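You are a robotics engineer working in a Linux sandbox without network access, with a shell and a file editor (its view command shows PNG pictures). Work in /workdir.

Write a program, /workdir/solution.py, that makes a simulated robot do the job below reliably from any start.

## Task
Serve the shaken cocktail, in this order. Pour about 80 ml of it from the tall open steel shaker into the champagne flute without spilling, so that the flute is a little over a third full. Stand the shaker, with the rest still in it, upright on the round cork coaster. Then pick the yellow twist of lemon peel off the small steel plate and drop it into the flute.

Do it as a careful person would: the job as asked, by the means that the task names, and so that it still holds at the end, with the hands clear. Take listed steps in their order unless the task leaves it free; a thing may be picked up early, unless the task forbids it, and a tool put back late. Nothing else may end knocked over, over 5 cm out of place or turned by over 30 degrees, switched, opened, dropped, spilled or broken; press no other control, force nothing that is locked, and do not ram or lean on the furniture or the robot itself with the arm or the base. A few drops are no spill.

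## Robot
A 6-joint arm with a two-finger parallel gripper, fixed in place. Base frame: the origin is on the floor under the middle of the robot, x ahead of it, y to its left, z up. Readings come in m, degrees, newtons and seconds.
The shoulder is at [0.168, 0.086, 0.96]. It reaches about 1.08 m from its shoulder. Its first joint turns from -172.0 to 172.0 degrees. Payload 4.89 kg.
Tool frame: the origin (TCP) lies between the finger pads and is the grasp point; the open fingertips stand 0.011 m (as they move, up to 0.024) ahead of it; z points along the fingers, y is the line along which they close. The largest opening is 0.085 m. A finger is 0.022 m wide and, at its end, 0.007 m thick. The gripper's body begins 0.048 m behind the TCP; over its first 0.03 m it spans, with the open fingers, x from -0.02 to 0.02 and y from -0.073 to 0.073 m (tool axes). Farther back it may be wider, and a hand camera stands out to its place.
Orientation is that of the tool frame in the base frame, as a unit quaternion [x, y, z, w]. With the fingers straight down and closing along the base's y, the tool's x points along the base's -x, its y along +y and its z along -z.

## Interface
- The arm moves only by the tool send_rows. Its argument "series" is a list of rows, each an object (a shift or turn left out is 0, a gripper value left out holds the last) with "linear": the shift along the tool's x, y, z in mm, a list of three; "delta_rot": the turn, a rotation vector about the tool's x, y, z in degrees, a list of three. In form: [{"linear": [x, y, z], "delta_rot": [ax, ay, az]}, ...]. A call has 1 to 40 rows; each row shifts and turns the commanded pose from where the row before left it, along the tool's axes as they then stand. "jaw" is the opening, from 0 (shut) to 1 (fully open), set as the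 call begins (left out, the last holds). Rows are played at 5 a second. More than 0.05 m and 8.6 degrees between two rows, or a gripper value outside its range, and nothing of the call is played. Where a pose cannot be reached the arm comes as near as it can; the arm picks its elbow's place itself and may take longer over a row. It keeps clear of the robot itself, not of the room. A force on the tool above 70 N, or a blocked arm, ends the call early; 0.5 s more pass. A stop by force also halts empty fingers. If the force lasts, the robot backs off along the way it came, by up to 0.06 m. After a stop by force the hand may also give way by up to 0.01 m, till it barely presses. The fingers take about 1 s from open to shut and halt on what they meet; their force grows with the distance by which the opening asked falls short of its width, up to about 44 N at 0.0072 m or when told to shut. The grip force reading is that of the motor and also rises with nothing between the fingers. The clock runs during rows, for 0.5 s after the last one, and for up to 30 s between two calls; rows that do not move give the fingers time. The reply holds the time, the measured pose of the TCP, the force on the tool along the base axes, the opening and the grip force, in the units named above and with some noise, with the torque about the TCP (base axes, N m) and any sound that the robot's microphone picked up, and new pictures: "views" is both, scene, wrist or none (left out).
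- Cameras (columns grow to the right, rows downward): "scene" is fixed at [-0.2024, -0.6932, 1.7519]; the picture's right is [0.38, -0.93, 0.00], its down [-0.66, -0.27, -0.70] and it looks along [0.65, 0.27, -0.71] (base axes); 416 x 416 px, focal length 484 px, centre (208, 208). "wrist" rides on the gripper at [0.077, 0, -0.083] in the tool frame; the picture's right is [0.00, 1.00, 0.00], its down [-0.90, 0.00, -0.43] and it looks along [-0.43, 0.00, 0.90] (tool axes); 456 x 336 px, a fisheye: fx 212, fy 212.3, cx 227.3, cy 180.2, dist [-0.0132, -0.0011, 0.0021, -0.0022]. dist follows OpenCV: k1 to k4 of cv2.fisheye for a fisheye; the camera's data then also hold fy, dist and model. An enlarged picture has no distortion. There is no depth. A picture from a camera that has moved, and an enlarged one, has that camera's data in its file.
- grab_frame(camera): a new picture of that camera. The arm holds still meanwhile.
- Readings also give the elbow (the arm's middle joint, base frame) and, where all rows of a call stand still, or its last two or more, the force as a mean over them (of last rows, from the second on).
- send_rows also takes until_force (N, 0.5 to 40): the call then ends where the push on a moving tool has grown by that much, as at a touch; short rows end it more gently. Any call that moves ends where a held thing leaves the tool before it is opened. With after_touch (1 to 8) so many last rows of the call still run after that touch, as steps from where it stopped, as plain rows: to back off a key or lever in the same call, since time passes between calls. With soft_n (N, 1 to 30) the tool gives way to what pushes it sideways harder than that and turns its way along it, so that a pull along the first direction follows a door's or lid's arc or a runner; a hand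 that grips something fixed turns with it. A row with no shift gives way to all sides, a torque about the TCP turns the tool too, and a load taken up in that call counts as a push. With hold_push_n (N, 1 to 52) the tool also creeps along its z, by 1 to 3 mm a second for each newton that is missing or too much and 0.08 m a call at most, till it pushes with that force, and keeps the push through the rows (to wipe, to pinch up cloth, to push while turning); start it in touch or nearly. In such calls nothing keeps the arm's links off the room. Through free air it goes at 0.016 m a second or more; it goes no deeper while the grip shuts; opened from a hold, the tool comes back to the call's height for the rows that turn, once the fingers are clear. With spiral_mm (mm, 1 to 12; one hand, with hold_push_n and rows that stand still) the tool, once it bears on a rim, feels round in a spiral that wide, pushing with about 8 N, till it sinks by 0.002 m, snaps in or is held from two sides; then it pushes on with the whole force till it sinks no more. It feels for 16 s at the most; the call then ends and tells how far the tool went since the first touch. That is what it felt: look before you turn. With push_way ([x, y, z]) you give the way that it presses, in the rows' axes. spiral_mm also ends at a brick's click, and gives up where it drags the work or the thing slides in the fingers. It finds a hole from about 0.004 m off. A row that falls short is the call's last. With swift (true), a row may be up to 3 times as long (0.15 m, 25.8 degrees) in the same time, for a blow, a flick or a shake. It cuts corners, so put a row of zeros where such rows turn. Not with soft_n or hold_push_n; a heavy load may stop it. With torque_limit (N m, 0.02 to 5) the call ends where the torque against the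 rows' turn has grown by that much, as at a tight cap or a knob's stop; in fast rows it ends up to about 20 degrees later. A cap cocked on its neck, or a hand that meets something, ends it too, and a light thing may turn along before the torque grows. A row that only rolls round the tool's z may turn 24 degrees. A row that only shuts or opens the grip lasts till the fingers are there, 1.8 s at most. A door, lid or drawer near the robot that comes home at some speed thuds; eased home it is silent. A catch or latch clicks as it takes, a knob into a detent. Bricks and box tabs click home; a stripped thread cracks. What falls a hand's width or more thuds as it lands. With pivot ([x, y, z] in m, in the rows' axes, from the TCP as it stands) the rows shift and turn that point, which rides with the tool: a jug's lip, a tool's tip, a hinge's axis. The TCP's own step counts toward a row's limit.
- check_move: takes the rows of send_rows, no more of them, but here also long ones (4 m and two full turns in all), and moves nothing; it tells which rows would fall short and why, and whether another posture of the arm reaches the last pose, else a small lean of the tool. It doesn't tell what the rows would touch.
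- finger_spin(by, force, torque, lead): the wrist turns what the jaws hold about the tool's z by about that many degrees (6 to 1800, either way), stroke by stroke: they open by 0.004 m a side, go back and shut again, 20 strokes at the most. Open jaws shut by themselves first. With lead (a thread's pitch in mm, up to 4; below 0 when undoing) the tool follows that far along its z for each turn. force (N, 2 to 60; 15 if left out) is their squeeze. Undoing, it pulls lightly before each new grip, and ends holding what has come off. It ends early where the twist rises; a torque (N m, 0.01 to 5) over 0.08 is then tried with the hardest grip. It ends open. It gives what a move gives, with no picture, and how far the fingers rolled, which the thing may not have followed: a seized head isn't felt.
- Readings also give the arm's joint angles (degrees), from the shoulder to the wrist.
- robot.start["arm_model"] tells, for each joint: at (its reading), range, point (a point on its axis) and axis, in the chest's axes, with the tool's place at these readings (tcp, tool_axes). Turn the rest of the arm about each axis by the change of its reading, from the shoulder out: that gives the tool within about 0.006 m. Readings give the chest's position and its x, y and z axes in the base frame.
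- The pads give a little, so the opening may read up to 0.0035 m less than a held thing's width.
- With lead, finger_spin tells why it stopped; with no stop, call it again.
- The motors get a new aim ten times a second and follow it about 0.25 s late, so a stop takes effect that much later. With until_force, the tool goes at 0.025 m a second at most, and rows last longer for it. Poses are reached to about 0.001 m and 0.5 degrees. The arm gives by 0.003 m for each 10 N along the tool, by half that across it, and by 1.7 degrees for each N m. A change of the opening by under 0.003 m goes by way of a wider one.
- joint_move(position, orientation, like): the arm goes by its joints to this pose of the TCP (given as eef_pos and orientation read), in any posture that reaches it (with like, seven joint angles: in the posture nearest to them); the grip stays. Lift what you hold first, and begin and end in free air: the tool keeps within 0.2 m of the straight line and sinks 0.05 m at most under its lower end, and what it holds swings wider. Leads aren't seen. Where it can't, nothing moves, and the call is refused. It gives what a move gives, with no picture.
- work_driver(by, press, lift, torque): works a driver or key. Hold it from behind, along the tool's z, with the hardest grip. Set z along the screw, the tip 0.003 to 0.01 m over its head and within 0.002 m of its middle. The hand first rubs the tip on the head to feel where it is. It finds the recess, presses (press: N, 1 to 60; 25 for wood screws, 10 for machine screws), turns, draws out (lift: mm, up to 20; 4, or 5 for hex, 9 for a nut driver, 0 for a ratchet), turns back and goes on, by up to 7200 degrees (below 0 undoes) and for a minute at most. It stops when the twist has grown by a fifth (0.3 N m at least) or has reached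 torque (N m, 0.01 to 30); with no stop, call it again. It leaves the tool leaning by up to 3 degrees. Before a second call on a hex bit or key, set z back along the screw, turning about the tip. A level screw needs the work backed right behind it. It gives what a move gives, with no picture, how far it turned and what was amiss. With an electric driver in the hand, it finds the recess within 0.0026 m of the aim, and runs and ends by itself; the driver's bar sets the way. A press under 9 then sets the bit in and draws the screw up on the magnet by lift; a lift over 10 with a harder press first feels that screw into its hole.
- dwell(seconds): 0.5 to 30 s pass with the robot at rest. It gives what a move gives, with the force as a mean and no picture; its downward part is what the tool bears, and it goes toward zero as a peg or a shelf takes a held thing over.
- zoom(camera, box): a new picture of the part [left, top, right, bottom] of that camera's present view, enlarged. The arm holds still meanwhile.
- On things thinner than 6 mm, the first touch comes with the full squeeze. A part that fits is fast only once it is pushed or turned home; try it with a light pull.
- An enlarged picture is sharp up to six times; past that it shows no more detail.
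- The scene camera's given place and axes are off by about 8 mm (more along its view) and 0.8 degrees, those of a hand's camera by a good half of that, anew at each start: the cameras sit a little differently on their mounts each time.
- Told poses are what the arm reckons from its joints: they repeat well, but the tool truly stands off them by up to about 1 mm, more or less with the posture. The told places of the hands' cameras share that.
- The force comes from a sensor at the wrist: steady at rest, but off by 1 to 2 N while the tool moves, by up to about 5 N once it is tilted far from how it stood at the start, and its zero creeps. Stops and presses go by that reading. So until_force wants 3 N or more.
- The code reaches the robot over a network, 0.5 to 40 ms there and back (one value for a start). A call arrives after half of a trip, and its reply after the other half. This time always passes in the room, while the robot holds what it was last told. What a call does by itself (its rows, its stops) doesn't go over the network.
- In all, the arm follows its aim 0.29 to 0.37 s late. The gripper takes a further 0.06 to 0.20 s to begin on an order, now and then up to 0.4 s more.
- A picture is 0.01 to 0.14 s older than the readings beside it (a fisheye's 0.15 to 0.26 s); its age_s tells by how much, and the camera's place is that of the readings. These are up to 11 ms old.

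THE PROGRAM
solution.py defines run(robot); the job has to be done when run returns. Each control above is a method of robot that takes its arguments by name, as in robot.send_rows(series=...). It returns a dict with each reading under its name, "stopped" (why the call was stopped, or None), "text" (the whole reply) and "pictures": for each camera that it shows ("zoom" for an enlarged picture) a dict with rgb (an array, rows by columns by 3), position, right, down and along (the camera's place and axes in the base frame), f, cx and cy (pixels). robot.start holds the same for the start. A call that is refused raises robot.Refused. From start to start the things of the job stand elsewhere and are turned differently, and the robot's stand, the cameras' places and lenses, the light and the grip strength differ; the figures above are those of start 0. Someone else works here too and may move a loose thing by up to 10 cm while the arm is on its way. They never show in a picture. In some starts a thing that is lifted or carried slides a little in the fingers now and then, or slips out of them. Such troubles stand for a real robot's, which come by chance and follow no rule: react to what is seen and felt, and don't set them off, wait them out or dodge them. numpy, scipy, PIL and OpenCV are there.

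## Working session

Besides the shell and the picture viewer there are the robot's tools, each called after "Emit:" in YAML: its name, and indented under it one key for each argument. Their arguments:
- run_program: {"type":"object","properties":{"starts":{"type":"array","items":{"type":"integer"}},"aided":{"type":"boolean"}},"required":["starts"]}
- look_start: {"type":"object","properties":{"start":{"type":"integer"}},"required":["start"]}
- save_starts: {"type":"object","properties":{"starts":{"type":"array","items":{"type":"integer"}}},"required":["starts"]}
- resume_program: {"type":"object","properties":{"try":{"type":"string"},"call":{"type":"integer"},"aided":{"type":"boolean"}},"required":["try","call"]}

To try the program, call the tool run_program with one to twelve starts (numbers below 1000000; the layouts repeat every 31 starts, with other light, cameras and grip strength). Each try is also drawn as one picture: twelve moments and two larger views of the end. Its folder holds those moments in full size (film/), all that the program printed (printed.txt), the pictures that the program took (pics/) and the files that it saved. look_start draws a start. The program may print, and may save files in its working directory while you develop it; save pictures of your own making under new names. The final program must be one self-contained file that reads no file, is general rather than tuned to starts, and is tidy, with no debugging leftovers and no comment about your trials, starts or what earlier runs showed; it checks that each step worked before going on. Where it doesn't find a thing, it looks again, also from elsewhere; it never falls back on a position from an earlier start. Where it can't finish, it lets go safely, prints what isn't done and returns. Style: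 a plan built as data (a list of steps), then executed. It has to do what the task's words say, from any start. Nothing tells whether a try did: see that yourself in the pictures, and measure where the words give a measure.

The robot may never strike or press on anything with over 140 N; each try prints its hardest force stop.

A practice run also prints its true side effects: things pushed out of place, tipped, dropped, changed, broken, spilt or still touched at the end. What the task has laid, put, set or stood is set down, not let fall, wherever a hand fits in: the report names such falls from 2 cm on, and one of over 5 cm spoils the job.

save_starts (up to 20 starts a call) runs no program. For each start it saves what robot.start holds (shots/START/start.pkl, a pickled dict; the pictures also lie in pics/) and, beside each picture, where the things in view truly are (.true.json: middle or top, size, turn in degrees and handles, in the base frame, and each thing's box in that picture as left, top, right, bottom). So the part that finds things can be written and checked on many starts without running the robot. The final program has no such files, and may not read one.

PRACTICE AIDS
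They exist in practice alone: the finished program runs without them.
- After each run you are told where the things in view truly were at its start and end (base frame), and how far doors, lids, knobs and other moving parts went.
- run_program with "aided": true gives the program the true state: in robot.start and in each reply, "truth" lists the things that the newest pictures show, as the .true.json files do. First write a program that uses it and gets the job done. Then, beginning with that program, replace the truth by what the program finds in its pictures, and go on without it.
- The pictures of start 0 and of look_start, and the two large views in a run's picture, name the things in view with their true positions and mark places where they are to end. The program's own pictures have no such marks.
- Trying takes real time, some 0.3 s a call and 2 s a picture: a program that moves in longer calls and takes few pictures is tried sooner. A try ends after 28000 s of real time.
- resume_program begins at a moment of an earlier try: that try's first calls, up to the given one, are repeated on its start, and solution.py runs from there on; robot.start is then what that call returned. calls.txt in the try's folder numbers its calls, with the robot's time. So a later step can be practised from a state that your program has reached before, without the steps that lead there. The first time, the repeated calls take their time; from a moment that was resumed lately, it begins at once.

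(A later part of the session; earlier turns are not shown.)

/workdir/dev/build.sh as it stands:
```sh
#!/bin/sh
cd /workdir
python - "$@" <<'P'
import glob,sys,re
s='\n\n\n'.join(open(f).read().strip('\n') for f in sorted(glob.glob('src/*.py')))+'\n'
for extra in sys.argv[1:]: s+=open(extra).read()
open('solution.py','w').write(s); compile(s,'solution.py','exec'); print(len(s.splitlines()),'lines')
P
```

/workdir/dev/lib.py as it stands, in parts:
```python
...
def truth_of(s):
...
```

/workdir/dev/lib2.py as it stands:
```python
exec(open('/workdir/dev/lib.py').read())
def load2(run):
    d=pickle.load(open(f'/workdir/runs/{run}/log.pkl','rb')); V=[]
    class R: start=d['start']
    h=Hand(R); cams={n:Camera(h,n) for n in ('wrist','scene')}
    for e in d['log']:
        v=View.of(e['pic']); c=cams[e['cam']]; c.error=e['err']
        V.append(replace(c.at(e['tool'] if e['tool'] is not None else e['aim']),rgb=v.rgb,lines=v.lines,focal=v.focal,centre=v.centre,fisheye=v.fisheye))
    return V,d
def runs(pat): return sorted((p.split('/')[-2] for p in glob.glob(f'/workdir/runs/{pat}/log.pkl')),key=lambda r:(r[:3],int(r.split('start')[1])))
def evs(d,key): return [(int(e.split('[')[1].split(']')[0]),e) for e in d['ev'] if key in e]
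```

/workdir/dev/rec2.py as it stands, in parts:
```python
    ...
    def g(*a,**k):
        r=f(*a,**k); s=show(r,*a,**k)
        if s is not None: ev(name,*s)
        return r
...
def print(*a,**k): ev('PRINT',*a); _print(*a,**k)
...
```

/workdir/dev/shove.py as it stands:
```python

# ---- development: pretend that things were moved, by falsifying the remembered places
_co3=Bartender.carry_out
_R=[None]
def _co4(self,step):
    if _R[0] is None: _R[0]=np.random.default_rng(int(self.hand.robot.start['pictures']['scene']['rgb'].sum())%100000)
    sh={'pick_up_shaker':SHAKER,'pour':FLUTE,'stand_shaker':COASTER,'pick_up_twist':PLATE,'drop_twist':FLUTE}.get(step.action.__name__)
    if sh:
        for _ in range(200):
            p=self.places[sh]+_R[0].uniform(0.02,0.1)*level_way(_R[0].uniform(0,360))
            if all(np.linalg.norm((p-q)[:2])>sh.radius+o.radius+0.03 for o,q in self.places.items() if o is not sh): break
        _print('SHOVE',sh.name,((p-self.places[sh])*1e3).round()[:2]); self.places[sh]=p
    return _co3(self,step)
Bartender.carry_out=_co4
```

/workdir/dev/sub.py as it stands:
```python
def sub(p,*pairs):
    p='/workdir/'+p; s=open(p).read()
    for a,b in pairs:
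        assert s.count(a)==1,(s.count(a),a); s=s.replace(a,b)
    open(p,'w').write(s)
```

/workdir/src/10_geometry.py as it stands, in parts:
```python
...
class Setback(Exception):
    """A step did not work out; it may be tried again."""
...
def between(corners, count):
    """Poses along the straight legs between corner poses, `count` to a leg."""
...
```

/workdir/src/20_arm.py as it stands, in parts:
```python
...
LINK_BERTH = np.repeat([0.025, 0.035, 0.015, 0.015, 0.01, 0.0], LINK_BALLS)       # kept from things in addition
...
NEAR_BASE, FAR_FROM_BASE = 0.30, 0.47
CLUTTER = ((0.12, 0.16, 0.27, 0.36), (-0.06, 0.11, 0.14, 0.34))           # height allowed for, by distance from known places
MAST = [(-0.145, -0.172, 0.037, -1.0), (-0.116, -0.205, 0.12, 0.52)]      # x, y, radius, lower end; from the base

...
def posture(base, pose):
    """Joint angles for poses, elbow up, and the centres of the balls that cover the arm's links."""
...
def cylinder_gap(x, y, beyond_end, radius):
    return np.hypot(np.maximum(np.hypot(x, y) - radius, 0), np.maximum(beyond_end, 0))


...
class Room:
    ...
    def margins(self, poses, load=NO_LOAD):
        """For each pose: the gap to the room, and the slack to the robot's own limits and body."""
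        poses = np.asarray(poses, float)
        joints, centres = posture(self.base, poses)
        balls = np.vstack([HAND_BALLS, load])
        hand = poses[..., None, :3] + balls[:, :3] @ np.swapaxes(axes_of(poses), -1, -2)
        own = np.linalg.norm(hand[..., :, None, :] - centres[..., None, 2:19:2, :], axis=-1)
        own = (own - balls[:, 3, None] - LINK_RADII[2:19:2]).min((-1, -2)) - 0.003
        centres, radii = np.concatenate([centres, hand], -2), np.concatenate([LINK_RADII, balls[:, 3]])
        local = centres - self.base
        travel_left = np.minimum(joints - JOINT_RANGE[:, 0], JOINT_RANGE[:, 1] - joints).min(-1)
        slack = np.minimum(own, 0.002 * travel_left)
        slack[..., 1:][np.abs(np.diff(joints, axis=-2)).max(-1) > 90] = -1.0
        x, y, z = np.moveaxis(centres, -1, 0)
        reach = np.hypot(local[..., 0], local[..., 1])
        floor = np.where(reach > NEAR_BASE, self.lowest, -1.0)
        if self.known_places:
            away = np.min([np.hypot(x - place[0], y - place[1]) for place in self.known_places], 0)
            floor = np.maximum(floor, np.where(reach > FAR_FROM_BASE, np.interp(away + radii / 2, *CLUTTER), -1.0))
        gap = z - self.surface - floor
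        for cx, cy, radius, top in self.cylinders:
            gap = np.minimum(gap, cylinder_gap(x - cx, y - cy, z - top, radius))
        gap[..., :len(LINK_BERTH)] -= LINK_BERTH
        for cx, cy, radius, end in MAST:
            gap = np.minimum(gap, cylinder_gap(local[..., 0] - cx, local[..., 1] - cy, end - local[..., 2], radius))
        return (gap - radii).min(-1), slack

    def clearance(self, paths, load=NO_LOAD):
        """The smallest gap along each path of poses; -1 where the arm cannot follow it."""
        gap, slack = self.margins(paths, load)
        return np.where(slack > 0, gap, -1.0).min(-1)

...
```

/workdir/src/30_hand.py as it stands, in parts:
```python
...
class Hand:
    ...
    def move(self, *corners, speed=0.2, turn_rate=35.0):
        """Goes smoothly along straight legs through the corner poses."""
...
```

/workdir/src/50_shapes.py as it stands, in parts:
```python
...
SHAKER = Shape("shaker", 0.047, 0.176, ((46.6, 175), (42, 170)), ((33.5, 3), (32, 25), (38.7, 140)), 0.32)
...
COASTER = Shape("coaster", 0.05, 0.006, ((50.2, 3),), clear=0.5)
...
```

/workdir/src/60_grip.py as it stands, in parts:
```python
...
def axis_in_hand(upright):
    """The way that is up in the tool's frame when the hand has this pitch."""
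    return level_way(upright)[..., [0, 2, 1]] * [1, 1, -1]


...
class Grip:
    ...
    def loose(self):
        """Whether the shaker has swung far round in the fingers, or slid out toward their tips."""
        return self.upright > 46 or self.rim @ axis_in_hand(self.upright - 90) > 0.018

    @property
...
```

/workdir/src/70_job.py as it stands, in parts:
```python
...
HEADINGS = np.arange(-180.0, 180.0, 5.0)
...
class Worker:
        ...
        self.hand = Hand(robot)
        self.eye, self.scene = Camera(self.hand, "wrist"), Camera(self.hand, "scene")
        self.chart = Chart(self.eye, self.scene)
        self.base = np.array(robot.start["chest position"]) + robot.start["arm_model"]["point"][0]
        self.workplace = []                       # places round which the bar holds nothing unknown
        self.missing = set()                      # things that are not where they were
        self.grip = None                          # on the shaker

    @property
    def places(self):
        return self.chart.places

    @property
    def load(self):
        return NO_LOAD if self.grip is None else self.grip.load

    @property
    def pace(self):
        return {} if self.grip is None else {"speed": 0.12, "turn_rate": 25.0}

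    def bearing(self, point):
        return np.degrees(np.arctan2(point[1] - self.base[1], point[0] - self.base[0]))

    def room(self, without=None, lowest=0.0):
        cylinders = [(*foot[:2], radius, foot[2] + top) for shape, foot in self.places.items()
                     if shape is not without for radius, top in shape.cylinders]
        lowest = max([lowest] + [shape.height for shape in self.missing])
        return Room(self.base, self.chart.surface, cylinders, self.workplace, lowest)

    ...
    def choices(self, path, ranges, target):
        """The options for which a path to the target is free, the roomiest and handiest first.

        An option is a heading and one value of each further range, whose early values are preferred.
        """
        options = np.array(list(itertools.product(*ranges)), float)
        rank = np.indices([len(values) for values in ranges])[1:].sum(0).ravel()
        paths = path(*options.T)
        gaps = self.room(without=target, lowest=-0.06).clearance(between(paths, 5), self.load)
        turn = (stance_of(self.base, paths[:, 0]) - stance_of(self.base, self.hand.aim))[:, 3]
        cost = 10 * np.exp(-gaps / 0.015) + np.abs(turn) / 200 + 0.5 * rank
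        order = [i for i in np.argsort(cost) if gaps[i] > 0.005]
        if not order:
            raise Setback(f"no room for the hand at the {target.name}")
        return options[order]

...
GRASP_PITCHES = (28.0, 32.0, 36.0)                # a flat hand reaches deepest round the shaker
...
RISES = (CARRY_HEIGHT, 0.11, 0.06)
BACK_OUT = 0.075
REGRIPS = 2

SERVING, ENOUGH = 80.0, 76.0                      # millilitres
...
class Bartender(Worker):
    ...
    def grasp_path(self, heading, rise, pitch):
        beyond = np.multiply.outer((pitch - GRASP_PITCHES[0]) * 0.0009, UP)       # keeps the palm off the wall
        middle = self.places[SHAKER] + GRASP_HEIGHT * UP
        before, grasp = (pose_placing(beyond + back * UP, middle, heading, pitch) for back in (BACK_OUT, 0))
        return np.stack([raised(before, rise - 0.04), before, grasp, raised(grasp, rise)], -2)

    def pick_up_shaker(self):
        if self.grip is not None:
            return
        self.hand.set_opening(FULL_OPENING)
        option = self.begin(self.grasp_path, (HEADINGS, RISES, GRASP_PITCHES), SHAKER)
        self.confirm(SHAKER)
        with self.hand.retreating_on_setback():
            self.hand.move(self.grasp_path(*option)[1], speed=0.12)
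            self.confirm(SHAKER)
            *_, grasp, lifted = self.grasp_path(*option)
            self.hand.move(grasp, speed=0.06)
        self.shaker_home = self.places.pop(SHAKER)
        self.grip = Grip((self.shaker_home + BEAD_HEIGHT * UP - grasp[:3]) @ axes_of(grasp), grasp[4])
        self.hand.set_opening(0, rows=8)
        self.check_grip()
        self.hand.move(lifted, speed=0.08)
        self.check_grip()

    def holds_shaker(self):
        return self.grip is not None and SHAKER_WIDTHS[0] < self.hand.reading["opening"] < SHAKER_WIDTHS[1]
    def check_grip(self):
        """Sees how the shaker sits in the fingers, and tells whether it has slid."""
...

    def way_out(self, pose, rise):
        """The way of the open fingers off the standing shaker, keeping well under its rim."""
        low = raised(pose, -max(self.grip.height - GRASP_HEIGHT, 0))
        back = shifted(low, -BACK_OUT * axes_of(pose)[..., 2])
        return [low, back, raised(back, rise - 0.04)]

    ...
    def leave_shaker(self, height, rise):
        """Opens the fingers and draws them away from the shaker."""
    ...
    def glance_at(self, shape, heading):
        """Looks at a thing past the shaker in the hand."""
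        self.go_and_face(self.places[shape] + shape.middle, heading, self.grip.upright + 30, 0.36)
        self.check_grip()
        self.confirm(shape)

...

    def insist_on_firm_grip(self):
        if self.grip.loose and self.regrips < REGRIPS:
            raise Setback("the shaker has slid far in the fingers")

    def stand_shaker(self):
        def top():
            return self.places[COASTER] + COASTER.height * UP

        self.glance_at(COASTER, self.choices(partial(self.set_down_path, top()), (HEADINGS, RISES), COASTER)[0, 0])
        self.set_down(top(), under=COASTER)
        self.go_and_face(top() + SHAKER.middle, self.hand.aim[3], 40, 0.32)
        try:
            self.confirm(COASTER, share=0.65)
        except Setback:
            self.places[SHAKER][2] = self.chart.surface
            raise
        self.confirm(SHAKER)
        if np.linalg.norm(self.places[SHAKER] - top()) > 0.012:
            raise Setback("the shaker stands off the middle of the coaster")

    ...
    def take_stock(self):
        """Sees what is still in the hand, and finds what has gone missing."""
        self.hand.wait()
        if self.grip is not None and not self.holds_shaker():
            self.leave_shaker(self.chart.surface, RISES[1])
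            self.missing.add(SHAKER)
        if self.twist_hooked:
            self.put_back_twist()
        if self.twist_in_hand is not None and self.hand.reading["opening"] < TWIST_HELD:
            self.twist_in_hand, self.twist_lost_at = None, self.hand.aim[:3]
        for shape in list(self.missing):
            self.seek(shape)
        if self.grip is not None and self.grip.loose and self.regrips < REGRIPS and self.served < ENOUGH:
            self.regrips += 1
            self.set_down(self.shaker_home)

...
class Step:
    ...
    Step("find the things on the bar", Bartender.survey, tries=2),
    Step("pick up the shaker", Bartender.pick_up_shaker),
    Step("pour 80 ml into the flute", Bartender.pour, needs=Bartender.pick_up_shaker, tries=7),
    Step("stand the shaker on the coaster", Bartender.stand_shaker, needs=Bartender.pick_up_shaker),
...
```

View /workdir/v/s.png

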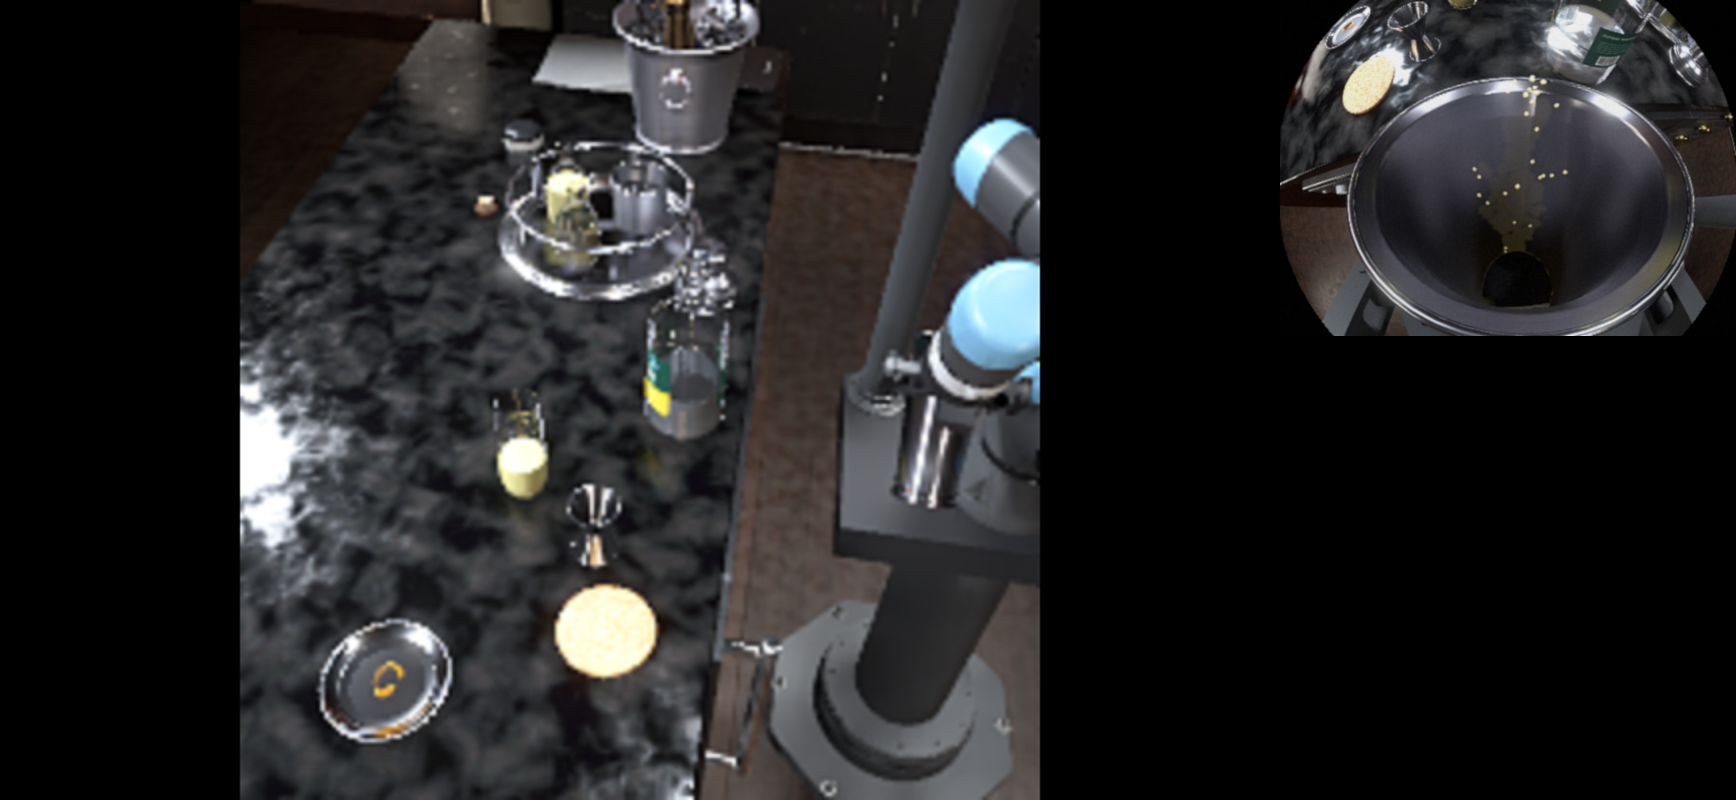

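```bash
cd /workdir; cat > /tmp/e4.py <<'E'
exec(open('dev/sub.py').read())
sub('src/20_arm.py',
('''CLUTTER = ((0.12, 0.16, 0.27, 0.36), (-0.06, 0.11, 0.14, 0.34))           # height allowed for, by distance from known places
''','''SHOULDER_SWEEP, SHOULDER_TOP = 0.21, 0.09         # from the base
NO_FLOOR = -0.1                                   # for paths that are meant to end on the counter
CLUTTER = ((0.12, 0.16, 0.27, 0.36), (NO_FLOOR, 0.11, 0.14, 0.34))        # height allowed for, by distance from known places
'''),
('''        gap[..., :len(LINK_BERTH)] -= LINK_BERTH
''','''        links = len(LINK_BERTH)
        gap[..., :links] -= LINK_BERTH
        shoulder = cylinder_gap(reach, 0.0, local[..., 2] - SHOULDER_TOP, SHOULDER_SWEEP)
        gap[..., links:] = np.minimum(gap, shoulder)[..., links:]
'''))
sub('src/70_job.py',('lowest=-0.06','lowest=NO_FLOOR'))
sub('dev/rec2.py',('lowest=-0.06','lowest=NO_FLOOR'))
E
python /tmp/e4.py; cat > dev/gp.py <<'E'
exec(open('dev/lib2.py').read())
for r in runs('029_*')+runs('030_*')+runs('020_*'):
    d=pickle.load(open(f'runs/{r}/log.pkl','rb'))
    class R: start=d['start']
    b=Bartender(R); T=truth_of(int(r.split('start')[1])); b.chart.places={globals()[k.upper()]:v for k,v in d['places'].items()}; b.places[SHAKER]=np.append(T['shaker'],.92); b.workplace=list(b.places.values())
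    out=[]
    for p in (20,24,28,32,36):
        o=np.array(list(itertools.product(HEADINGS,RISES[:2],[p]))); g=b.room(without=SHAKER,lowest=NO_FLOOR).clearance(between(b.grasp_path(*o.T),5))
        out.append('%d:%3.0f'%(p,g.max()*1e3))
    print(r,*out,b.choices(b.grasp_path,(HEADINGS,RISES,GRASP_PITCHES),SHAKER)[0])
E
OMP_NUM_THREADS=1 python dev/gp.py
```

```text
029_start138 20:-17 24: -9 28: 14 32: 51 36: 65 [-130.       0.165   32.   ]
029_start139 20: 18 24: 22 28: 24 32: 36 36: 42 [-170.       0.165   32.   ]
029_start140 20: -1 24: 11 28: 33 32: 40 36: 46 [-180.       0.165   32.   ]
029_start141 20:-21 24:-17 28:-12 32: -0 36:  9 [55.    0.06 36.  ]
029_start142 20:-15 24: -0 28: 22 32: 50 36: 53 [-125.       0.165   32.   ]
029_start143 20:-24 24:-17 28:  1 32: 10 36: 39 [-155.       0.165   36.   ]
029_start144 20:-26 24:-15 28: 44 32: 48 36: 55 [170.      0.165  28.   ]
029_start145 20:-44 24:-38 28: -4 32:  4 36: 19 [-160.       0.165   36.   ]
029_start146 20:-22 24:-21 28:-19 32: -8 36: 40 [-180.       0.165   36.   ]
029_start147 20:-35 24:-10 28:  3 32: 23 36: 33 [-180.       0.165   36.   ]
029_start148 20:-22 24: 25 28: 42 32: 45 36: 49 [150.     0.11  28.  ]
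029_start149 20:-40 24:-29 28: 26 32: 48 36: 55 [155.      0.165  32.   ]
030_start139 20: 18 24: 22 28: 25 32: 36 36: 42 [-170.       0.165   32.   ]
030_start150 20:-44 24:-43 28: 31 32: 44 36: 59 [160.      0.165  32.   ]
030_start151 20:-36 24: -4 28: 11 32: 22 36: 32 [125.     0.11  36.  ]
030_start152 20:-20 24:-21 28:-21 32: 37 36: 42 [-180.       0.165   32.   ]
030_start153 20:-23 24:-22 28: 39 32: 52 36: 55 [170.      0.165  32.   ]
030_start154 20:-44 24:-41 28:-39 32: 44 36: 57 [160.      0.165  36.   ]
030_start155 20:-19 24:-17 28:-13 32: 36 36: 54 [175.      0.165  36.   ]
030_start156 20:-37 24:-11 28: -3 32:  3 36: 16 [45.    0.11 36.  ]
030_start157 20: 15 24: 22 28: 26 32: 30 36: 40 [175.      0.165  28.   ]
030_start158 20:-26 24:-18 28:-10 32: 60 36: 64 [170.      0.165  32.   ]
030_start159 20: 57 24: 60 28: 64 32: 68 36: 71 [-95.      0.165  28.   ]
030_start160 20:-18 24:-17 28:-14 32: 44 36: 58 [-175.       0.165   32.   ]
020_start125 20:-37 24:-12 28: -3 32:  3 36: 16 [45.    0.11 36.  ]
020_start126 20: 14 24: 21 28: 26 32: 30 36: 40 [-170.       0.165   36.   ]
020_start128 20: 57 24: 61 28: 64 32: 68 36: 71 [-95.      0.165  28.   ]
020_start129 20:-18 24:-17 28:-14 32: 44 36: 58 [-175.       0.165   32.   ]
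020_start130 20:-23 24: 13 28: 21 32: 30 36: 37 [135.     0.11  32.  ]
020_start131 20: 14 24: 20 28: 26 32: 44 36: 59 [-130.       0.165   32.   ]
020_start132 20:-44 24:-44 28: 31 32: 44 36: 59 [160.      0.165  32.   ]
020_start133 20:-44 24:-44 28: 24 32: 44 36: 59 [155.      0.165  32.   ]
020_start134 20:-19 24:-17 28:  3 32:  8 36: 26 [-165.       0.165   36.   ]
020_start135 20: -2 24:  3 28: 21 32: 61 36: 65 [-125.       0.165   32.   ]
020_start136 20:-44 24:-43 28:-42 32:-28 36: 43 [170.      0.165  36.   ]
020_start137 20:-44 24:-42 28: 13 32: 31 36: 46 [160.      0.165  36.   ]
```

```bash
cd /workdir; awk '$2>345' runs/032_start160/calls.txt | awk '{print $2,$4}' | tr '\n' ';' | cut -c1-1500; cat > /tmp/t.py <<'E'
exec(open('dev/lib2.py').read())
d=pickle.load(open('runs/032_start160/log.pkl','rb'))
class R: start=d['start']
b=Bartender(R); b.chart.places={globals()[k.upper()]:v for k,v in d['places'].items()}; b.workplace=list(b.places.values()); b.missing={SHAKER}
for i in (86,87,95,103,111,127): 
    a=d['log'][i]['aim']; print(i,a,b.room().margins([a]),posture(b.base,a[None])[0].round())
print(b.places)
E
OMP_NUM_THREADS=1 python /tmp/t.py
```

```text
347.2 send_rows;348.5 dwell;351.9 send_rows;355.6 send_rows;357.0 send_rows;358.3 dwell;360.1 send_rows;360.7 check_move;363.3 send_rows;364.6 dwell;364.6 zoom;366.0 dwell;366.4 check_move;368.8 send_rows;370.1 dwell;370.1 zoom;370.2 zoom;370.2 zoom;370.3 zoom;370.4 zoom;370.4 zoom;370.5 zoom;370.5 zoom;371.9 check_move;379.6 send_rows;380.9 dwell;380.9 zoom;380.9 zoom;381.0 zoom;381.1 zoom;381.2 zoom;381.2 zoom;381.3 zoom;381.3 zoom;383.6 check_move;391.4 send_rows;392.7 dwell;392.7 zoom;392.8 zoom;392.8 zoom;392.9 zoom;392.9 zoom;393.0 zoom;393.0 zoom;393.1 zoom;396.3 check_move;403.3 send_rows;404.6 dwell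;404.6 zoom;404.7 zoom;404.7 zoom;404.8 zoom;404.8 zoom;404.9 zoom;404.9 zoom;405.0 zoom;407.7 check_move;414.3 send_rows;415.6 dwell;415.6 zoom;415.6 zoom;415.7 zoom;415.8 zoom;415.8 zoom;415.9 zoom;415.9 zoom;415.9 zoom;419.1 zoom;
86 [   0.3025   -0.3847    1.1101 -300.       81.75      0.    ] (array([-0.0088]), array([0.119])) [[-78.  -5.  99.  87.  84.  42.]]
87 [ 0.4459 -0.4977  1.1904 60.     28.      0.    ] (array([0.0452]), array([0.0216])) [[-78.  44.  29.  18.  54.  23.]]
95 [ 0.3403 -0.5535  1.2834 40.     55.      0.    ] (array([0.0725]), array([0.0209])) [[-86.  31.  28.  37.  63.  48.]]
103 [  0.532   -0.2693   1.2834 253.5926  55.       0.    ] (array([0.1015]), array([0.0441])) [[ -30.    4.   74.   87.  124. -106.]]
111 [ 0.3285 -0.5373  1.2834 33.5926 55.      0.    ] (array([0.0388]), array([0.0465])) [[-88.  24.  41.  45.  61.  53.]]
127 [ 0.3476 -0.562   1.2834 43.5926 55.      0.    ] (array([0.0864]), array([0.])) [[-85.  37.  18.  31.  64.  45.]]
{Shape(name='plate', radius=0.062, height=0.012, rims=((61, 10.5), (45.5, 2)), wall=(), clear=0.42): array([ 0.5695, -0.6101,  0.9201]), Shape(name='coaster', radius=0.05, height=0.006, rims=((50.2, 3),), wall=(), clear=0.5): array([ 0.554 , -0.3852,  0.9201]), Shape(name='jigger', radius=0.026, height=0.076, rims=((26.2, 76),), wall=((24, 0), (9, 33), (26, 76)), clear=0.35): array([ 0.3802, -0.4452,  0.9201]), Shape(name='bottle', radius=0.046, height=0.232, rims=((17.5, 227),), wall=((45.5, 12), (45.5, 156), (34, 178)), clear=0.3): array([ 0.1737, -0.3782,  0.9201]), Shape(name='flute', radius=0.027, height=0.143, rims=((20.8, 142.5),), wall=((23.5, 14), (26, 28), (26.5, 50), (24, 90), (21, 142)), clear=0.24): array([ 0.4424, -0.3496,  0.9201]), Shape(name='shaker', radius=0.047, height=0.176, rims=((46.6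, 175), (42, 170)), wall=((33.5, 3), (32, 25), (38.7, 140)), clear=0.32): array([ 0.479 , -0.4404,  0.9201])}
```

```bash
cd /workdir; cat > /tmp/e5.py <<'E'
exec(open('dev/sub.py').read())
sub('src/60_grip.py',
('''        """Whether the shaker has swung far round in the fingers, or slid out toward their tips."""
        return self.upright > 46 or self.rim @ axis_in_hand(self.upright - 90) > 0.018
''','''        """Whether the shaker has sunk or swung far round in the fingers, or slid out toward their tips."""
        return self.height > 0.128 or self.upright > 46 or self.rim @ axis_in_hand(self.upright - 90) > 0.018
'''))
sub('src/70_job.py',
('REGRIPS = 2','REGRIPS = 4'),
('''        self.hand.move(lifted, speed=0.08)
        self.check_grip()
''','''        self.hand.move(lifted, speed=0.08)
        self.check_grip()
        self.insist_on_firm_grip()
'''),
('''    def insist_on_firm_grip(self):
        if self.grip.loose and self.regrips < REGRIPS:
            raise Setback("the shaker has slid far in the fingers")

''',''),
('''    def way_out(self, pose, rise):
''','''    @property
    def wants_regrip(self):
        return self.grip is not None and self.grip.loose and self.regrips < REGRIPS and self.served < ENOUGH

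    def insist_on_firm_grip(self):
        if self.wants_regrip:
            raise Setback("the shaker has slid far in the fingers")

    def way_out(self, pose, rise):
'''),
('''        if self.grip is not None and self.grip.loose and self.regrips < REGRIPS and self.served < ENOUGH:
''','''        if self.wants_regrip:
'''),
('''            self.leave_shaker(self.chart.surface, RISES[1])
            self.missing.add(SHAKER)
''','''            self.missing.add(SHAKER)
            self.leave_shaker(self.chart.surface, RISES[1])
'''),
('''        self.glance_at(COASTER, self.choices(partial(self.set_down_path, top()), (HEADINGS, RISES), COASTER)[0, 0])
''','''        self.check_grip()
        if not self.grip.loose:
            self.glance_at(COASTER, self.choices(partial(self.set_down_path, top()), (HEADINGS, RISES), COASTER)[0, 0])
'''),
('Bartender.pick_up_shaker),\n    Step("pour','Bartender.pick_up_shaker, tries=8),\n    Step("pour'),
('tries=7','tries=9'))
E
python /tmp/e5.py; sed -n '/^    def pick_up_shaker/,/^    def way_out/p' src/70_job.py; sed -n '/def take_stock/,$p' src/70_job.py
```

```text
    def pick_up_shaker(self):
        if self.grip is not None:
            return
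        self.hand.set_opening(FULL_OPENING)
        option = self.begin(self.grasp_path, (HEADINGS, RISES, GRASP_PITCHES), SHAKER)
        self.confirm(SHAKER)
        with self.hand.retreating_on_setback():
            self.hand.move(self.grasp_path(*option)[1], speed=0.12)
            self.confirm(SHAKER)
            *_, grasp, lifted = self.grasp_path(*option)
            self.hand.move(grasp, speed=0.06)
        self.shaker_home = self.places.pop(SHAKER)
        self.grip = Grip((self.shaker_home + BEAD_HEIGHT * UP - grasp[:3]) @ axes_of(grasp), grasp[4])
        self.hand.set_opening(0, rows=8)
        self.check_grip()
        self.hand.move(lifted, speed=0.08)
        self.check_grip()
        self.insist_on_firm_grip()

    def holds_shaker(self):
        return self.grip is not None and SHAKER_WIDTHS[0] < self.hand.reading["opening"] < SHAKER_WIDTHS[1]

    def check_grip(self):
        """Sees how the shaker sits in the fingers, and tells whether it has slid."""
        view = self.eye.frame()
        grip = self.grip.seen_in(view, self.served) if self.holds_shaker() else None
        if grip is None:
            raise Setback("no sight of the shaker in the fingers")
        slid = np.linalg.norm(grip.rim - self.grip.rim) > 0.0025
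        if slid or abs(view.tool[4] - grip.upright) < 20:
            self.grip = grip
        return slid

    @property
    def wants_regrip(self):
        return self.grip is not None and self.grip.loose and self.regrips < REGRIPS and self.served < ENOUGH

    def insist_on_firm_grip(self):
        if self.wants_regrip:
            raise Setback("the shaker has slid far in the fingers")

    def way_out(self, pose, rise):
    def take_stock(self):
        """Sees what is still in the hand, and finds what has gone missing."""
        self.hand.wait()
        if self.grip is not None and not self.holds_shaker():
            self.missing.add(SHAKER)
            self.leave_shaker(self.chart.surface, RISES[1])
        if self.twist_hooked:
            self.put_back_twist()
        if self.twist_in_hand is not None and self.hand.reading["opening"] < TWIST_HELD:
            self.twist_in_hand, self.twist_lost_at = None, self.hand.aim[:3]
        for shape in list(self.missing):
            self.seek(shape)
        if self.wants_regrip:
            self.regrips += 1
            self.set_down(self.shaker_home)

    def carry_out(self, step):
        """Tries a step until it has worked, and tells whether it did."""
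        for _ in range(step.tries):
            try:
                self.take_stock()
                if step.needs:
                    step.needs(self)
                step.action(self)
                return True
            except (Setback, self.hand.robot.Refused) as trouble:
                print(f"Could not {step.aim}: {trouble}")
        return False

    def stand_clear(self):
        if self.workplace and self.room().clearance([self.hand.aim], self.load) < 0.05:
            self.go_and_face(self.workplace[0], self.hand.aim[3], 65, 0.55, lowest=OVER_EVERYTHING)

    def let_go(self):
        """Puts back whatever is in the hand, and takes the hand clear."""
        with suppress(Setback, self.hand.robot.Refused):
            self.missing.clear()
            if self.grip is not None:
                self.set_down(self.shaker_home)
            elif self.twist_in_hand is not None:
                self.put_back_twist()
        with suppress(Setback, self.hand.robot.Refused):
            self.stand_clear()


@dataclass(frozen=True)
class Step:
    aim: str
    action: callable
    needs: callable = None                        # the picking up to do again if the hand is empty
    tries: int = 5


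PLAN = [
    Step("find the things on the bar", Bartender.survey, tries=2),
    Step("pick up the shaker", Bartender.pick_up_shaker, tries=8),
    Step("pour 80 ml into the flute", Bartender.pour, needs=Bartender.pick_up_shaker, tries=9),
    Step("stand the shaker on the coaster", Bartender.stand_shaker, needs=Bartender.pick_up_shaker),
    Step("pick up the twist", Bartender.pick_up_twist),
    Step("drop the twist into the flute", Bartender.drop_twist, needs=Bartender.pick_up_twist),
    Step("take the hand clear", Bartender.stand_clear, tries=2),
]


def run(robot):
    bartender = Bartender(robot)
    for number, step in enumerate(PLAN):
        if not bartender.carry_out(step):
            bartender.let_go()
            print("Not done: " + "; ".join(left.aim for left in PLAN[number:]))
            return
    print(f"Served {bartender.served:.0f} ml with the twist; the shaker stands on the coaster.")
```

```bash
cd /workdir; cat runs/0{29,30,32}_*/ev.txt | grep seen_in | sed -E 's/.* d \S+ (\S+) h .*/\1/' | sort -n | awk '{a[NR]=$1} END{print NR,a[1],a[2],a[3],a[4],a[5],a[10],a[int(NR/2)]}'; for k in "fit shaker" "fit flute" "fit coaster" "fit plate"; do cat runs/0{29,30}_*/ev.txt | grep "$k" | awk '{print $NF}' | sort -n | awk -v k="$k" '{a[NR]=$1} END{print k,NR,a[1],a[2],a[3],a[4],a[5],a[10],a[int(NR/2)]}'; done; cat runs/0{29,30,32}_*/ev.txt | grep find_mouth | awk '{print $NF}' | sort -n | head -5 | tr '\n' ' '; dev/build.sh dev/rec2.py dev/shove.py
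```

```text
456 0.3306 0.365 0.3895 0.4092 0.4115 0.4262 0.5394
fit shaker 76 0.4162 0.4517 0.4795 0.4846 0.4878 0.5144 0.5838
fit flute 103 0.3297 0.3444 0.3499 0.3693 0.3806 0.3952 0.5123
fit coaster 49 0.4875 0.5306 0.5364 0.5385 0.5506 0.5597 0.6023
fit plate 34 0.7559 0.7633 0.7644 0.7673 0.7707 0.7801 0.8035
0.2583 0.2717 0.2771 0.3015 0.3055 1483 lines
```

Emit:
run_program:
  starts: [152,153,156,157,160,139]

```text
start 152: the program ran to its end; ended at 340 s after 235 calls; force stops 0; side effects: none; picture: runs/033_start152/film.png
truly, at the start (base frame, m): cocktail shaker middle [0.15, -0.697, 1.008], turned 50.0 degrees; champagne flute middle [0.382, -0.416, 0.991], turned -7.0 degrees; coaster middle [0.542, -0.42, 0.923], turned 144.0 degrees; lemon twist middle [0.518, -0.659, 0.927], turned 0.0 degrees
truly, at the end (base frame, m): cocktail shaker middle [0.544, -0.419, 1.014], turned 100.0 degrees; champagne flute middle [0.382, -0.416, 0.991], turned -7.0 degrees; coaster middle [0.542, -0.42, 0.923], turned 144.0 degrees; jigger middle [0.331, -0.495, 0.958], turned 0.0 degrees
truly, parts that move: grenadine pump slides from 0 (shut) to 13 (open) mm: -0 at the start, -0 to -0 on the way, -0 at the end
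SHOVE shaker [-40.  83.]
Could not pick up the shaker: the shaker is not where it was
SHOVE flute [ 6. 43.]
Could not pour 80 ml into the flute: the flute has moved
Could not pour 80 ml into the flute: the flute has moved
SHOVE coaster [ 0. 37.]
Could not stand the shaker on the coaster: the coaster is not where it was
SHOVE plate [44. -8.]
Could not pick up the twist: the plate is not where it was
SHOVE flute [45. 80.]
Could not drop the twist into the flute: the flute is not where it was
Served 79 ml with the twist; the shaker stands on the coaster.
u32>38/h115 0 59 79 u35>41/h111 u42>39/h109

start 153: the program ran to its end; ended at 395 s after 242 calls; force stops 0; side effects: none; picture: runs/033_start153/film.png
truly, at the start (base frame, m): cocktail shaker middle [0.221, -0.571, 1.008], turned -84.0 degrees; champagne flute middle [0.345, -0.727, 0.991], turned 12.0 degrees; coaster middle [0.506, -0.465, 0.923], turned -99.0 degrees; lemon twist middle [0.568, -0.659, 0.927], turned 0.0 degrees; Ivystill gin bottle middle [0.174, -0.428, 1.036], turned 6.0 degrees; shaker cap middle [-0.06, -0.428, 0.988], turned 0.0 degrees; strainer lid middle [-0.06, -0.428, 0.958], turned 0.0 degrees; sugar syrup bottle middle [-0.109, -0.622, 0.985], turned -75.0 degrees; jigger middle [0.381, -0.495, 0.958], turned 0.0 degrees
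truly, at the end (base frame, m): cocktail shaker middle [0.508, -0.465, 1.014], turned -34.0 degrees; champagne flute middle [0.345, -0.727, 0.991], turned 12.0 degrees; coaster middle [0.506, -0.465, 0.923], turned -99.0 degrees; jigger middle [0.381, -0.495, 0.958], turned 0.0 degrees; garnish plate middle [0.571, -0.657, 0.926], turned 0.0 degrees; Ivystill gin bottle middle [0.174, -0.428, 1.036], turned 6.0 degrees
SHOVE shaker [ 28. -18.]
Could not pick up the shaker: the shaker has moved
SHOVE flute [-89.  -0.]
Could not pour 80 ml into the flute: the flute is not where it was
SHOVE coaster [-8. 31.]
Could not stand the shaker on the coaster: the coaster is not where it was
SHOVE plate [-72. -66.]
Could not pick up the twist: the plate is not where it was
SHOVE flute [23. 74.]
Could not drop the twist into the flute: the flute is not where it was
Could not drop the twist into the flute: stopped in row 27: the held thing left the tool; the commanded pose is now the measured one
Served 78 ml with the twist; the shaker stands on the coaster.
0 6 43 77

start 156: the program ran to its end; ended at 377 s after 251 calls; force stops 0; side effects: none; picture: runs/033_start156/film.png
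truly, at the start (base frame, m): cocktail shaker middle [0.151, -0.561, 1.008], turned -169.0 degrees; champagne flute middle [0.295, -0.56, 0.991], turned -4.0 degrees; coaster middle [0.553, -0.408, 0.923], turned 81.0 degrees; lemon twist middle [0.568, -0.609, 0.927], turned 0.0 degrees
truly, at the end (base frame, m): cocktail shaker middle [0.553, -0.41, 1.014], turned -163.0 degrees; champagne flute middle [0.295, -0.56, 0.991], turned -4.0 degrees; coaster middle [0.553, -0.408, 0.923], turned 81.0 degrees; jigger middle [0.381, -0.445, 0.958], turned 0.0 degrees; Ivystill gin bottle middle [0.174, -0.378, 1.036], turned 6.0 degrees; garnish plate middle [0.57, -0.611, 0.926], turned 0.0 degrees; ice cube middle [0.766, -0.424, 1.007], turned -151.0 degrees
truly, parts that move: grenadine pump slides from 0 (shut) to 13 (open) mm: -0 at the start, -0 to -0 on the way, -0 at the end
SHOVE shaker [13. 53.]
Could not pick up the shaker: the shaker is not where it was
SHOVE flute [ 26. -11.]
Could not pour 80 ml into the flute: the flute has moved
SHOVE coaster [42.  2.]
Could not stand the shaker on the coaster: the coaster is not where it was
SHOVE plate [-53. -17.]
Could not pick up the twist: the plate is not where it was
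SHOVE flute [-47.  36.]
Could not drop the twist into the flute: the flute is not where it was
Could not drop the twist into the flute: stopped in row 7: the held thing left the tool; the commanded pose is now the measured one
Served 78 ml with the twist; the shaker stands on the coaster.
u35>44/h117 0 26 65 77

start 157: the program ran to its end; ended at 341 s after 218 calls; force stops 0; side effects: none; picture: runs/033_start157/film.png
truly, at the start (base frame, m): cocktail shaker middle [0.241, -0.465, 1.008], turned 96.0 degrees; champagne flute middle [0.265, -0.59, 0.991], turned -131.0 degrees; coaster middle [0.428, -0.464, 0.923], turned -6.0 degrees; lemon twist middle [0.518, -0.659, 0.927], turned 0.0 degrees; jigger middle [0.331, -0.495, 0.958], turned 0.0 degrees; Ivystill gin bottle middle [0.124, -0.428, 1.036], turned 6.0 degrees
truly, at the end (base frame, m): cocktail shaker middle [0.429, -0.464, 1.014], turned -175.0 degrees; champagne flute middle [0.265, -0.59, 0.991], turned -131.0 degrees; coaster middle [0.428, -0.464, 0.923], turned -6.0 degrees; jigger middle [0.331, -0.495, 0.958], turned 0.0 degrees; Ivystill gin bottle middle [0.124, -0.428, 1.036], turned 6.0 degrees; garnish plate middle [0.52, -0.658, 0.926], turned 0.0 degrees; ice cube middle [0.716, -0.474, 1.007], turned -151.0 degrees
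SHOVE shaker [ 8. 70.]
Could not pick up the shaker: the shaker is not where it was
SHOVE flute [ -5. -26.]
Could not pour 80 ml into the flute: the flute has moved
SHOVE coaster [91.  5.]
Could not stand the shaker on the coaster: the coaster is not where it was
SHOVE plate [11. 65.]
Could not pick up the twist: the plate is not where it was
SHOVE flute [-26. -36.]
Could not drop the twist into the flute: the flute is not where it was
Served 83 ml with the twist; the shaker stands on the coaster.
0 7 43 75 82

start 160: the program ran to its end; ended at 316 s after 208 calls; force stops 0; side effects: none; picture: runs/033_start160/film.png
truly, at the start (base frame, m): cocktail shaker middle [0.196, -0.61, 1.008], turned 177.0 degrees; champagne flute middle [0.442, -0.349, 0.991], turned 171.0 degrees; coaster middle [0.554, -0.384, 0.923], turned -120.0 degrees; lemon twist middle [0.568, -0.609, 0.927], turned 0.0 degrees; jigger middle [0.381, -0.445, 0.958], turned 0.0 degrees; Ivystill gin bottle middle [0.174, -0.378, 1.036], turned 6.0 degrees
truly, at the end (base frame, m): cocktail shaker middle [0.554, -0.384, 1.014], turned -139.0 degrees; champagne flute middle [0.442, -0.349, 0.991], turned 171.0 degrees; coaster middle [0.554, -0.384, 0.923], turned -120.0 degrees; jigger middle [0.381, -0.445, 0.958], turned 0.0 degrees
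truly, parts that move: grenadine pump slides from 0 (shut) to 13 (open) mm: -0 at the start, -0 to -0 on the way, -0 at the end
SHOVE shaker [-18. -11.]
Could not pick up the shaker: the shaker has moved
SHOVE flute [-15.  82.]
Could not pour 80 ml into the flute: the flute is not where it was
SHOVE coaster [18. 21.]
Could not stand the shaker on the coaster: the coaster has moved
SHOVE plate [ -5. -76.]
Could not pick up the twist: the plate is not where it was
SHOVE flute [ 2. 36.]
Could not drop the twist into the flute: the flute is not where it was
Served 76 ml with the twist; the shaker stands on the coaster.
0 15 59 76

start 139: the program ran to its end; ended at 341 s after 215 calls; force stops 0; side effects: none; picture: runs/033_start139/film.png
truly, at the start (base frame, m): cocktail shaker middle [0.199, -0.525, 1.008], turned 0.0 degrees; champagne flute middle [0.23, -0.659, 0.991], turned -158.0 degrees; coaster middle [0.488, -0.563, 0.923], turned 20.0 degrees; lemon twist middle [0.468, -0.709, 0.927], turned 0.0 degrees
truly, at the end (base frame, m): cocktail shaker middle [0.487, -0.562, 1.014], turned 36.0 degrees; champagne flute middle [0.23, -0.659, 0.991], turned -158.0 degrees; coaster middle [0.488, -0.563, 0.923], turned 20.0 degrees; ice cube middle [0.666, -0.524, 1.007], turned -151.0 degrees; ice cube middle [0.664, -0.479, 1.007], turned 154.0 degrees; ice cube middle [0.663, -0.495, 0.983], turned -179.0 degrees; ice cube middle [0.71, -0.5, 1.007], turned 30.0 degrees; ice cube middle [0.707, -0.452, 1.007], turned 92.0 degrees; ice cube middle [0.695, -0.542, 0.983], turned -75.0 degrees; ice cube middle [0.684, -0.461, 0.983], turned 121.0 degrees; ice cube middle [0.71, -0.5, 0.984], turned 0.0 degrees; ice cube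 middle [0.712, -0.455, 0.983], turned 49.0 degrees; jigger middle [0.281, -0.545, 0.958], turned 0.0 degrees; ice cube middle [0.727, -0.54, 0.969], turned -65.0 degrees; ice cube middle [0.75, -0.52, 0.984], turned -61.0 degrees
SHOVE shaker [45. 82.]
Could not pick up the shaker: the shaker is not where it was
SHOVE flute [-65.  24.]
Could not pour 80 ml into the flute: the flute is not where it was
SHOVE coaster [-14.  24.]
Could not stand the shaker on the coaster: the coaster has moved
Could not stand the shaker on the coaster: the coaster is not where it was
SHOVE plate [-27.  10.]
Could not pick up the twist: the plate has moved
SHOVE flute [ -7. -19.]
Could not drop the twist into the flute: the flute has moved
Served 80 ml with the twist; the shaker stands on the coaster.
0 0 0 52 80
```

```bash
cd /workdir; for s in 153 156; do grep -E "drop_twist" runs/033_start$s/ev.txt | cut -c1-150; echo; done; grep -E "seen_in" runs/0{29,30,32,33}_*/ev.txt | awk '{for(i=1;i<=NF;i++) if($i=="h") print $(i-1),$0}' | sort -n | head -4 | cut -c1-200
cat > dev/carry.py <<'E'
exec(open('dev/lib2.py').read())
import matplotlib; matplotlib.use('Agg'); import matplotlib.pyplot as plt
E
python -c "import matplotlib" 
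```

```text
304.4 drop_twist [72] begin flute [20.0, 46.0] 0.0533
305.8 drop_twist [73] fit flute [0.3665, -0.6764, 0.92] [-1.2, -22.7] 0.1158
305.8 drop_twist [73] PRINT Could not drop the twist into the flute: the flute is not where it was
311.2 drop_twist [81] best_place flute 2 [0.3447, -0.7267, 0.92] 0.5005
318.4 drop_twist [81] play stopped in row 27: the held thing left the tool; the commanded pose is now the measured one
318.4 drop_twist [81] PRINT Could not drop the twist into the flute: stopped in row 27: the held thing left the tool; the commanded pose is now the me
333.8 drop_twist [82] fit plate [0.5698, -0.6572, 0.92] [0.3, 3.4] 0.781
333.8 drop_twist [83] find_twist none
338.5 drop_twist [84] find_twist [0.2781, -0.6448, 0.9255] 133.1894
342.7 drop_twist [85] find_twist [0.2783, -0.6442, 0.9255] 132.6476
351.0 drop_twist [85] begin plate [0.0, 90.0] 0.034
352.3 drop_twist [86] find_twist [0.2789, -0.6448, 0.9255] 131.5324
358.9 drop_twist [86] play stopped in row 19: the force on the tool changed by as much as was asked; the commanded pose now lies on the row's line, as
358.9 drop_twist [86] touch_down -0.0715 [0.2763, -0.6462, 0.9435]
367.0 drop_twist [86] check_twist [0.0, 0.0, 0.0195] 0.0239
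372.8 drop_twist [86] begin flute [-150.0, 38.0] 0.0664
374.1 drop_twist [87] fit flute [0.3446, -0.7285, 0.92] [-0.1, -1.8] 0.5294
377.9 drop_twist [87] check_twist [0.0, 0.0, 0.0195] 0.0237
377.9 drop_twist [88] fit flute [0.3439, -0.7272, 0.92] [-0.7, 1.3] 0.5206
388.9 drop_twist [89] fit flute [0.3444, -0.7278, 0.92] [0.5, -0.5] 0.5473
388.9 drop_twist [90] find_twist none
393.6 drop_twist [91] find_twist none

276.6 drop_twist [72] begin flute [175.0, 38.0] 0.0717
277.9 drop_twist [73] fit flute [0.2274, -0.547, 0.92] [-20.5, -23.3] 0.1027
277.9 drop_twist [73] PRINT Could not drop the twist into the flute: the flute is not where it was
283.3 drop_twist [81] best_place flute 2 [0.2948, -0.5598, 0.92] 0.5088
287.1 drop_twist [81] begin flute [-175.0, 38.0] 0.0544
288.4 drop_twist [82] fit flute [0.2956, -0.5598, 0.92] [0.7, 0.0] 0.6196
292.3 drop_twist [82] check_twist [0.0, 0.0, 0.0195] 0.0225
292.3 drop_twist [83] fit flute [0.2947, -0.5614, 0.92] [-0.8, -1.7] 0.4721
294.2 drop_twist [83] play stopped in row 7: the held thing left the tool; the commanded pose is now the measured one
297.1 drop_twist [83] PRINT Could not drop the twist into the flute: stopped in row 7: the held thing left the tool; the commanded pose is now the mea
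313.0 drop_twist [84] fit plate [0.5696, -0.6105, 0.92] [-0.4, -0.5] 0.8349
313.0 drop_twist [85] find_twist none
317.5 drop_twist [86] find_twist [0.3759, -0.5612, 0.9255] 129.5294
321.6 drop_twist [87] find_twist [0.3762, -0.5613, 0.9255] 129.0846
325.3 drop_twist [87] begin plate [180.0, 90.0] 0.0059
326.7 drop_twist [88] find_twist [0.3758, -0.5612, 0.9255] 133.0277
333.8 drop_twist [88] play stopped in row 20: the force on the tool changed by as much as was asked; the commanded pose now lies on the row's line, as
333.8 drop_twist [88] touch_down -0.0723 [0.3765, -0.5611, 0.9427]
342.0 drop_twist [88] check_twist [0.0, 0.0, 0.0195] 0.0239
353.4 drop_twist [88] begin flute [-175.0, 38.0] 0.0554
354.8 drop_twist [89] fit flute [0.2954, -0.5602, 0.92] [0.7, 1.3] 0.6104
358.7 drop_twist [90] check_twist [-0.008, 0.0, 0.0075] 0.0044
358.7 drop_twist [91] fit flute [0.2948, -0.5612, 0.92] [-0.6, -1.0] 0.4742
370.7 drop_twist [92] fit flute [0.2952, -0.56, 0.92] [0.4, 1.1] 0.6292
370.7 drop_twist [93] find_twist none
375.4 drop_twist [94] find_twist none

0.3306 runs/032_start153/ev.txt:89.1 pick_up_shaker [20] seen_in [35.7, 0.9, -10.1] 23.0 d 4.6 0.3306 h 138 pitch 31.8689 open 0.078 [-3.9, -3.4, -3.5]
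0.365 runs/032_start152/ev.txt:93.2 pick_up_shaker [28] seen_in [35.4, 0.3, -9.8] 21.5 d 3.9 0.365 h 138 pitch 31.8465 open 0.0777 [-3.4, 0.2, -3.1]
0.3895 runs/029_start147/ev.txt:110.0 pour [22] seen_in [51.2, -0.3, -29.2] 37.25 d 7.8 0.3895 h 116 pitch 104.2499 open 0.0747 [0.8, 0.1, -3.6]
0.4092 runs/032_start152/ev.txt:138.9 pour [41] seen_in [36.5, -0.6, -12.6] 35.75 d 11.1 0.4092 h 138 pitch 89.4173 open 0.0771 [-0.1, 0.3, -3.6]Traceback (most recent call last):
  File "<string>", line 1, in <module>
    import matplotlib
ModuleNotFoundError: No module named 'matplotlib'
```

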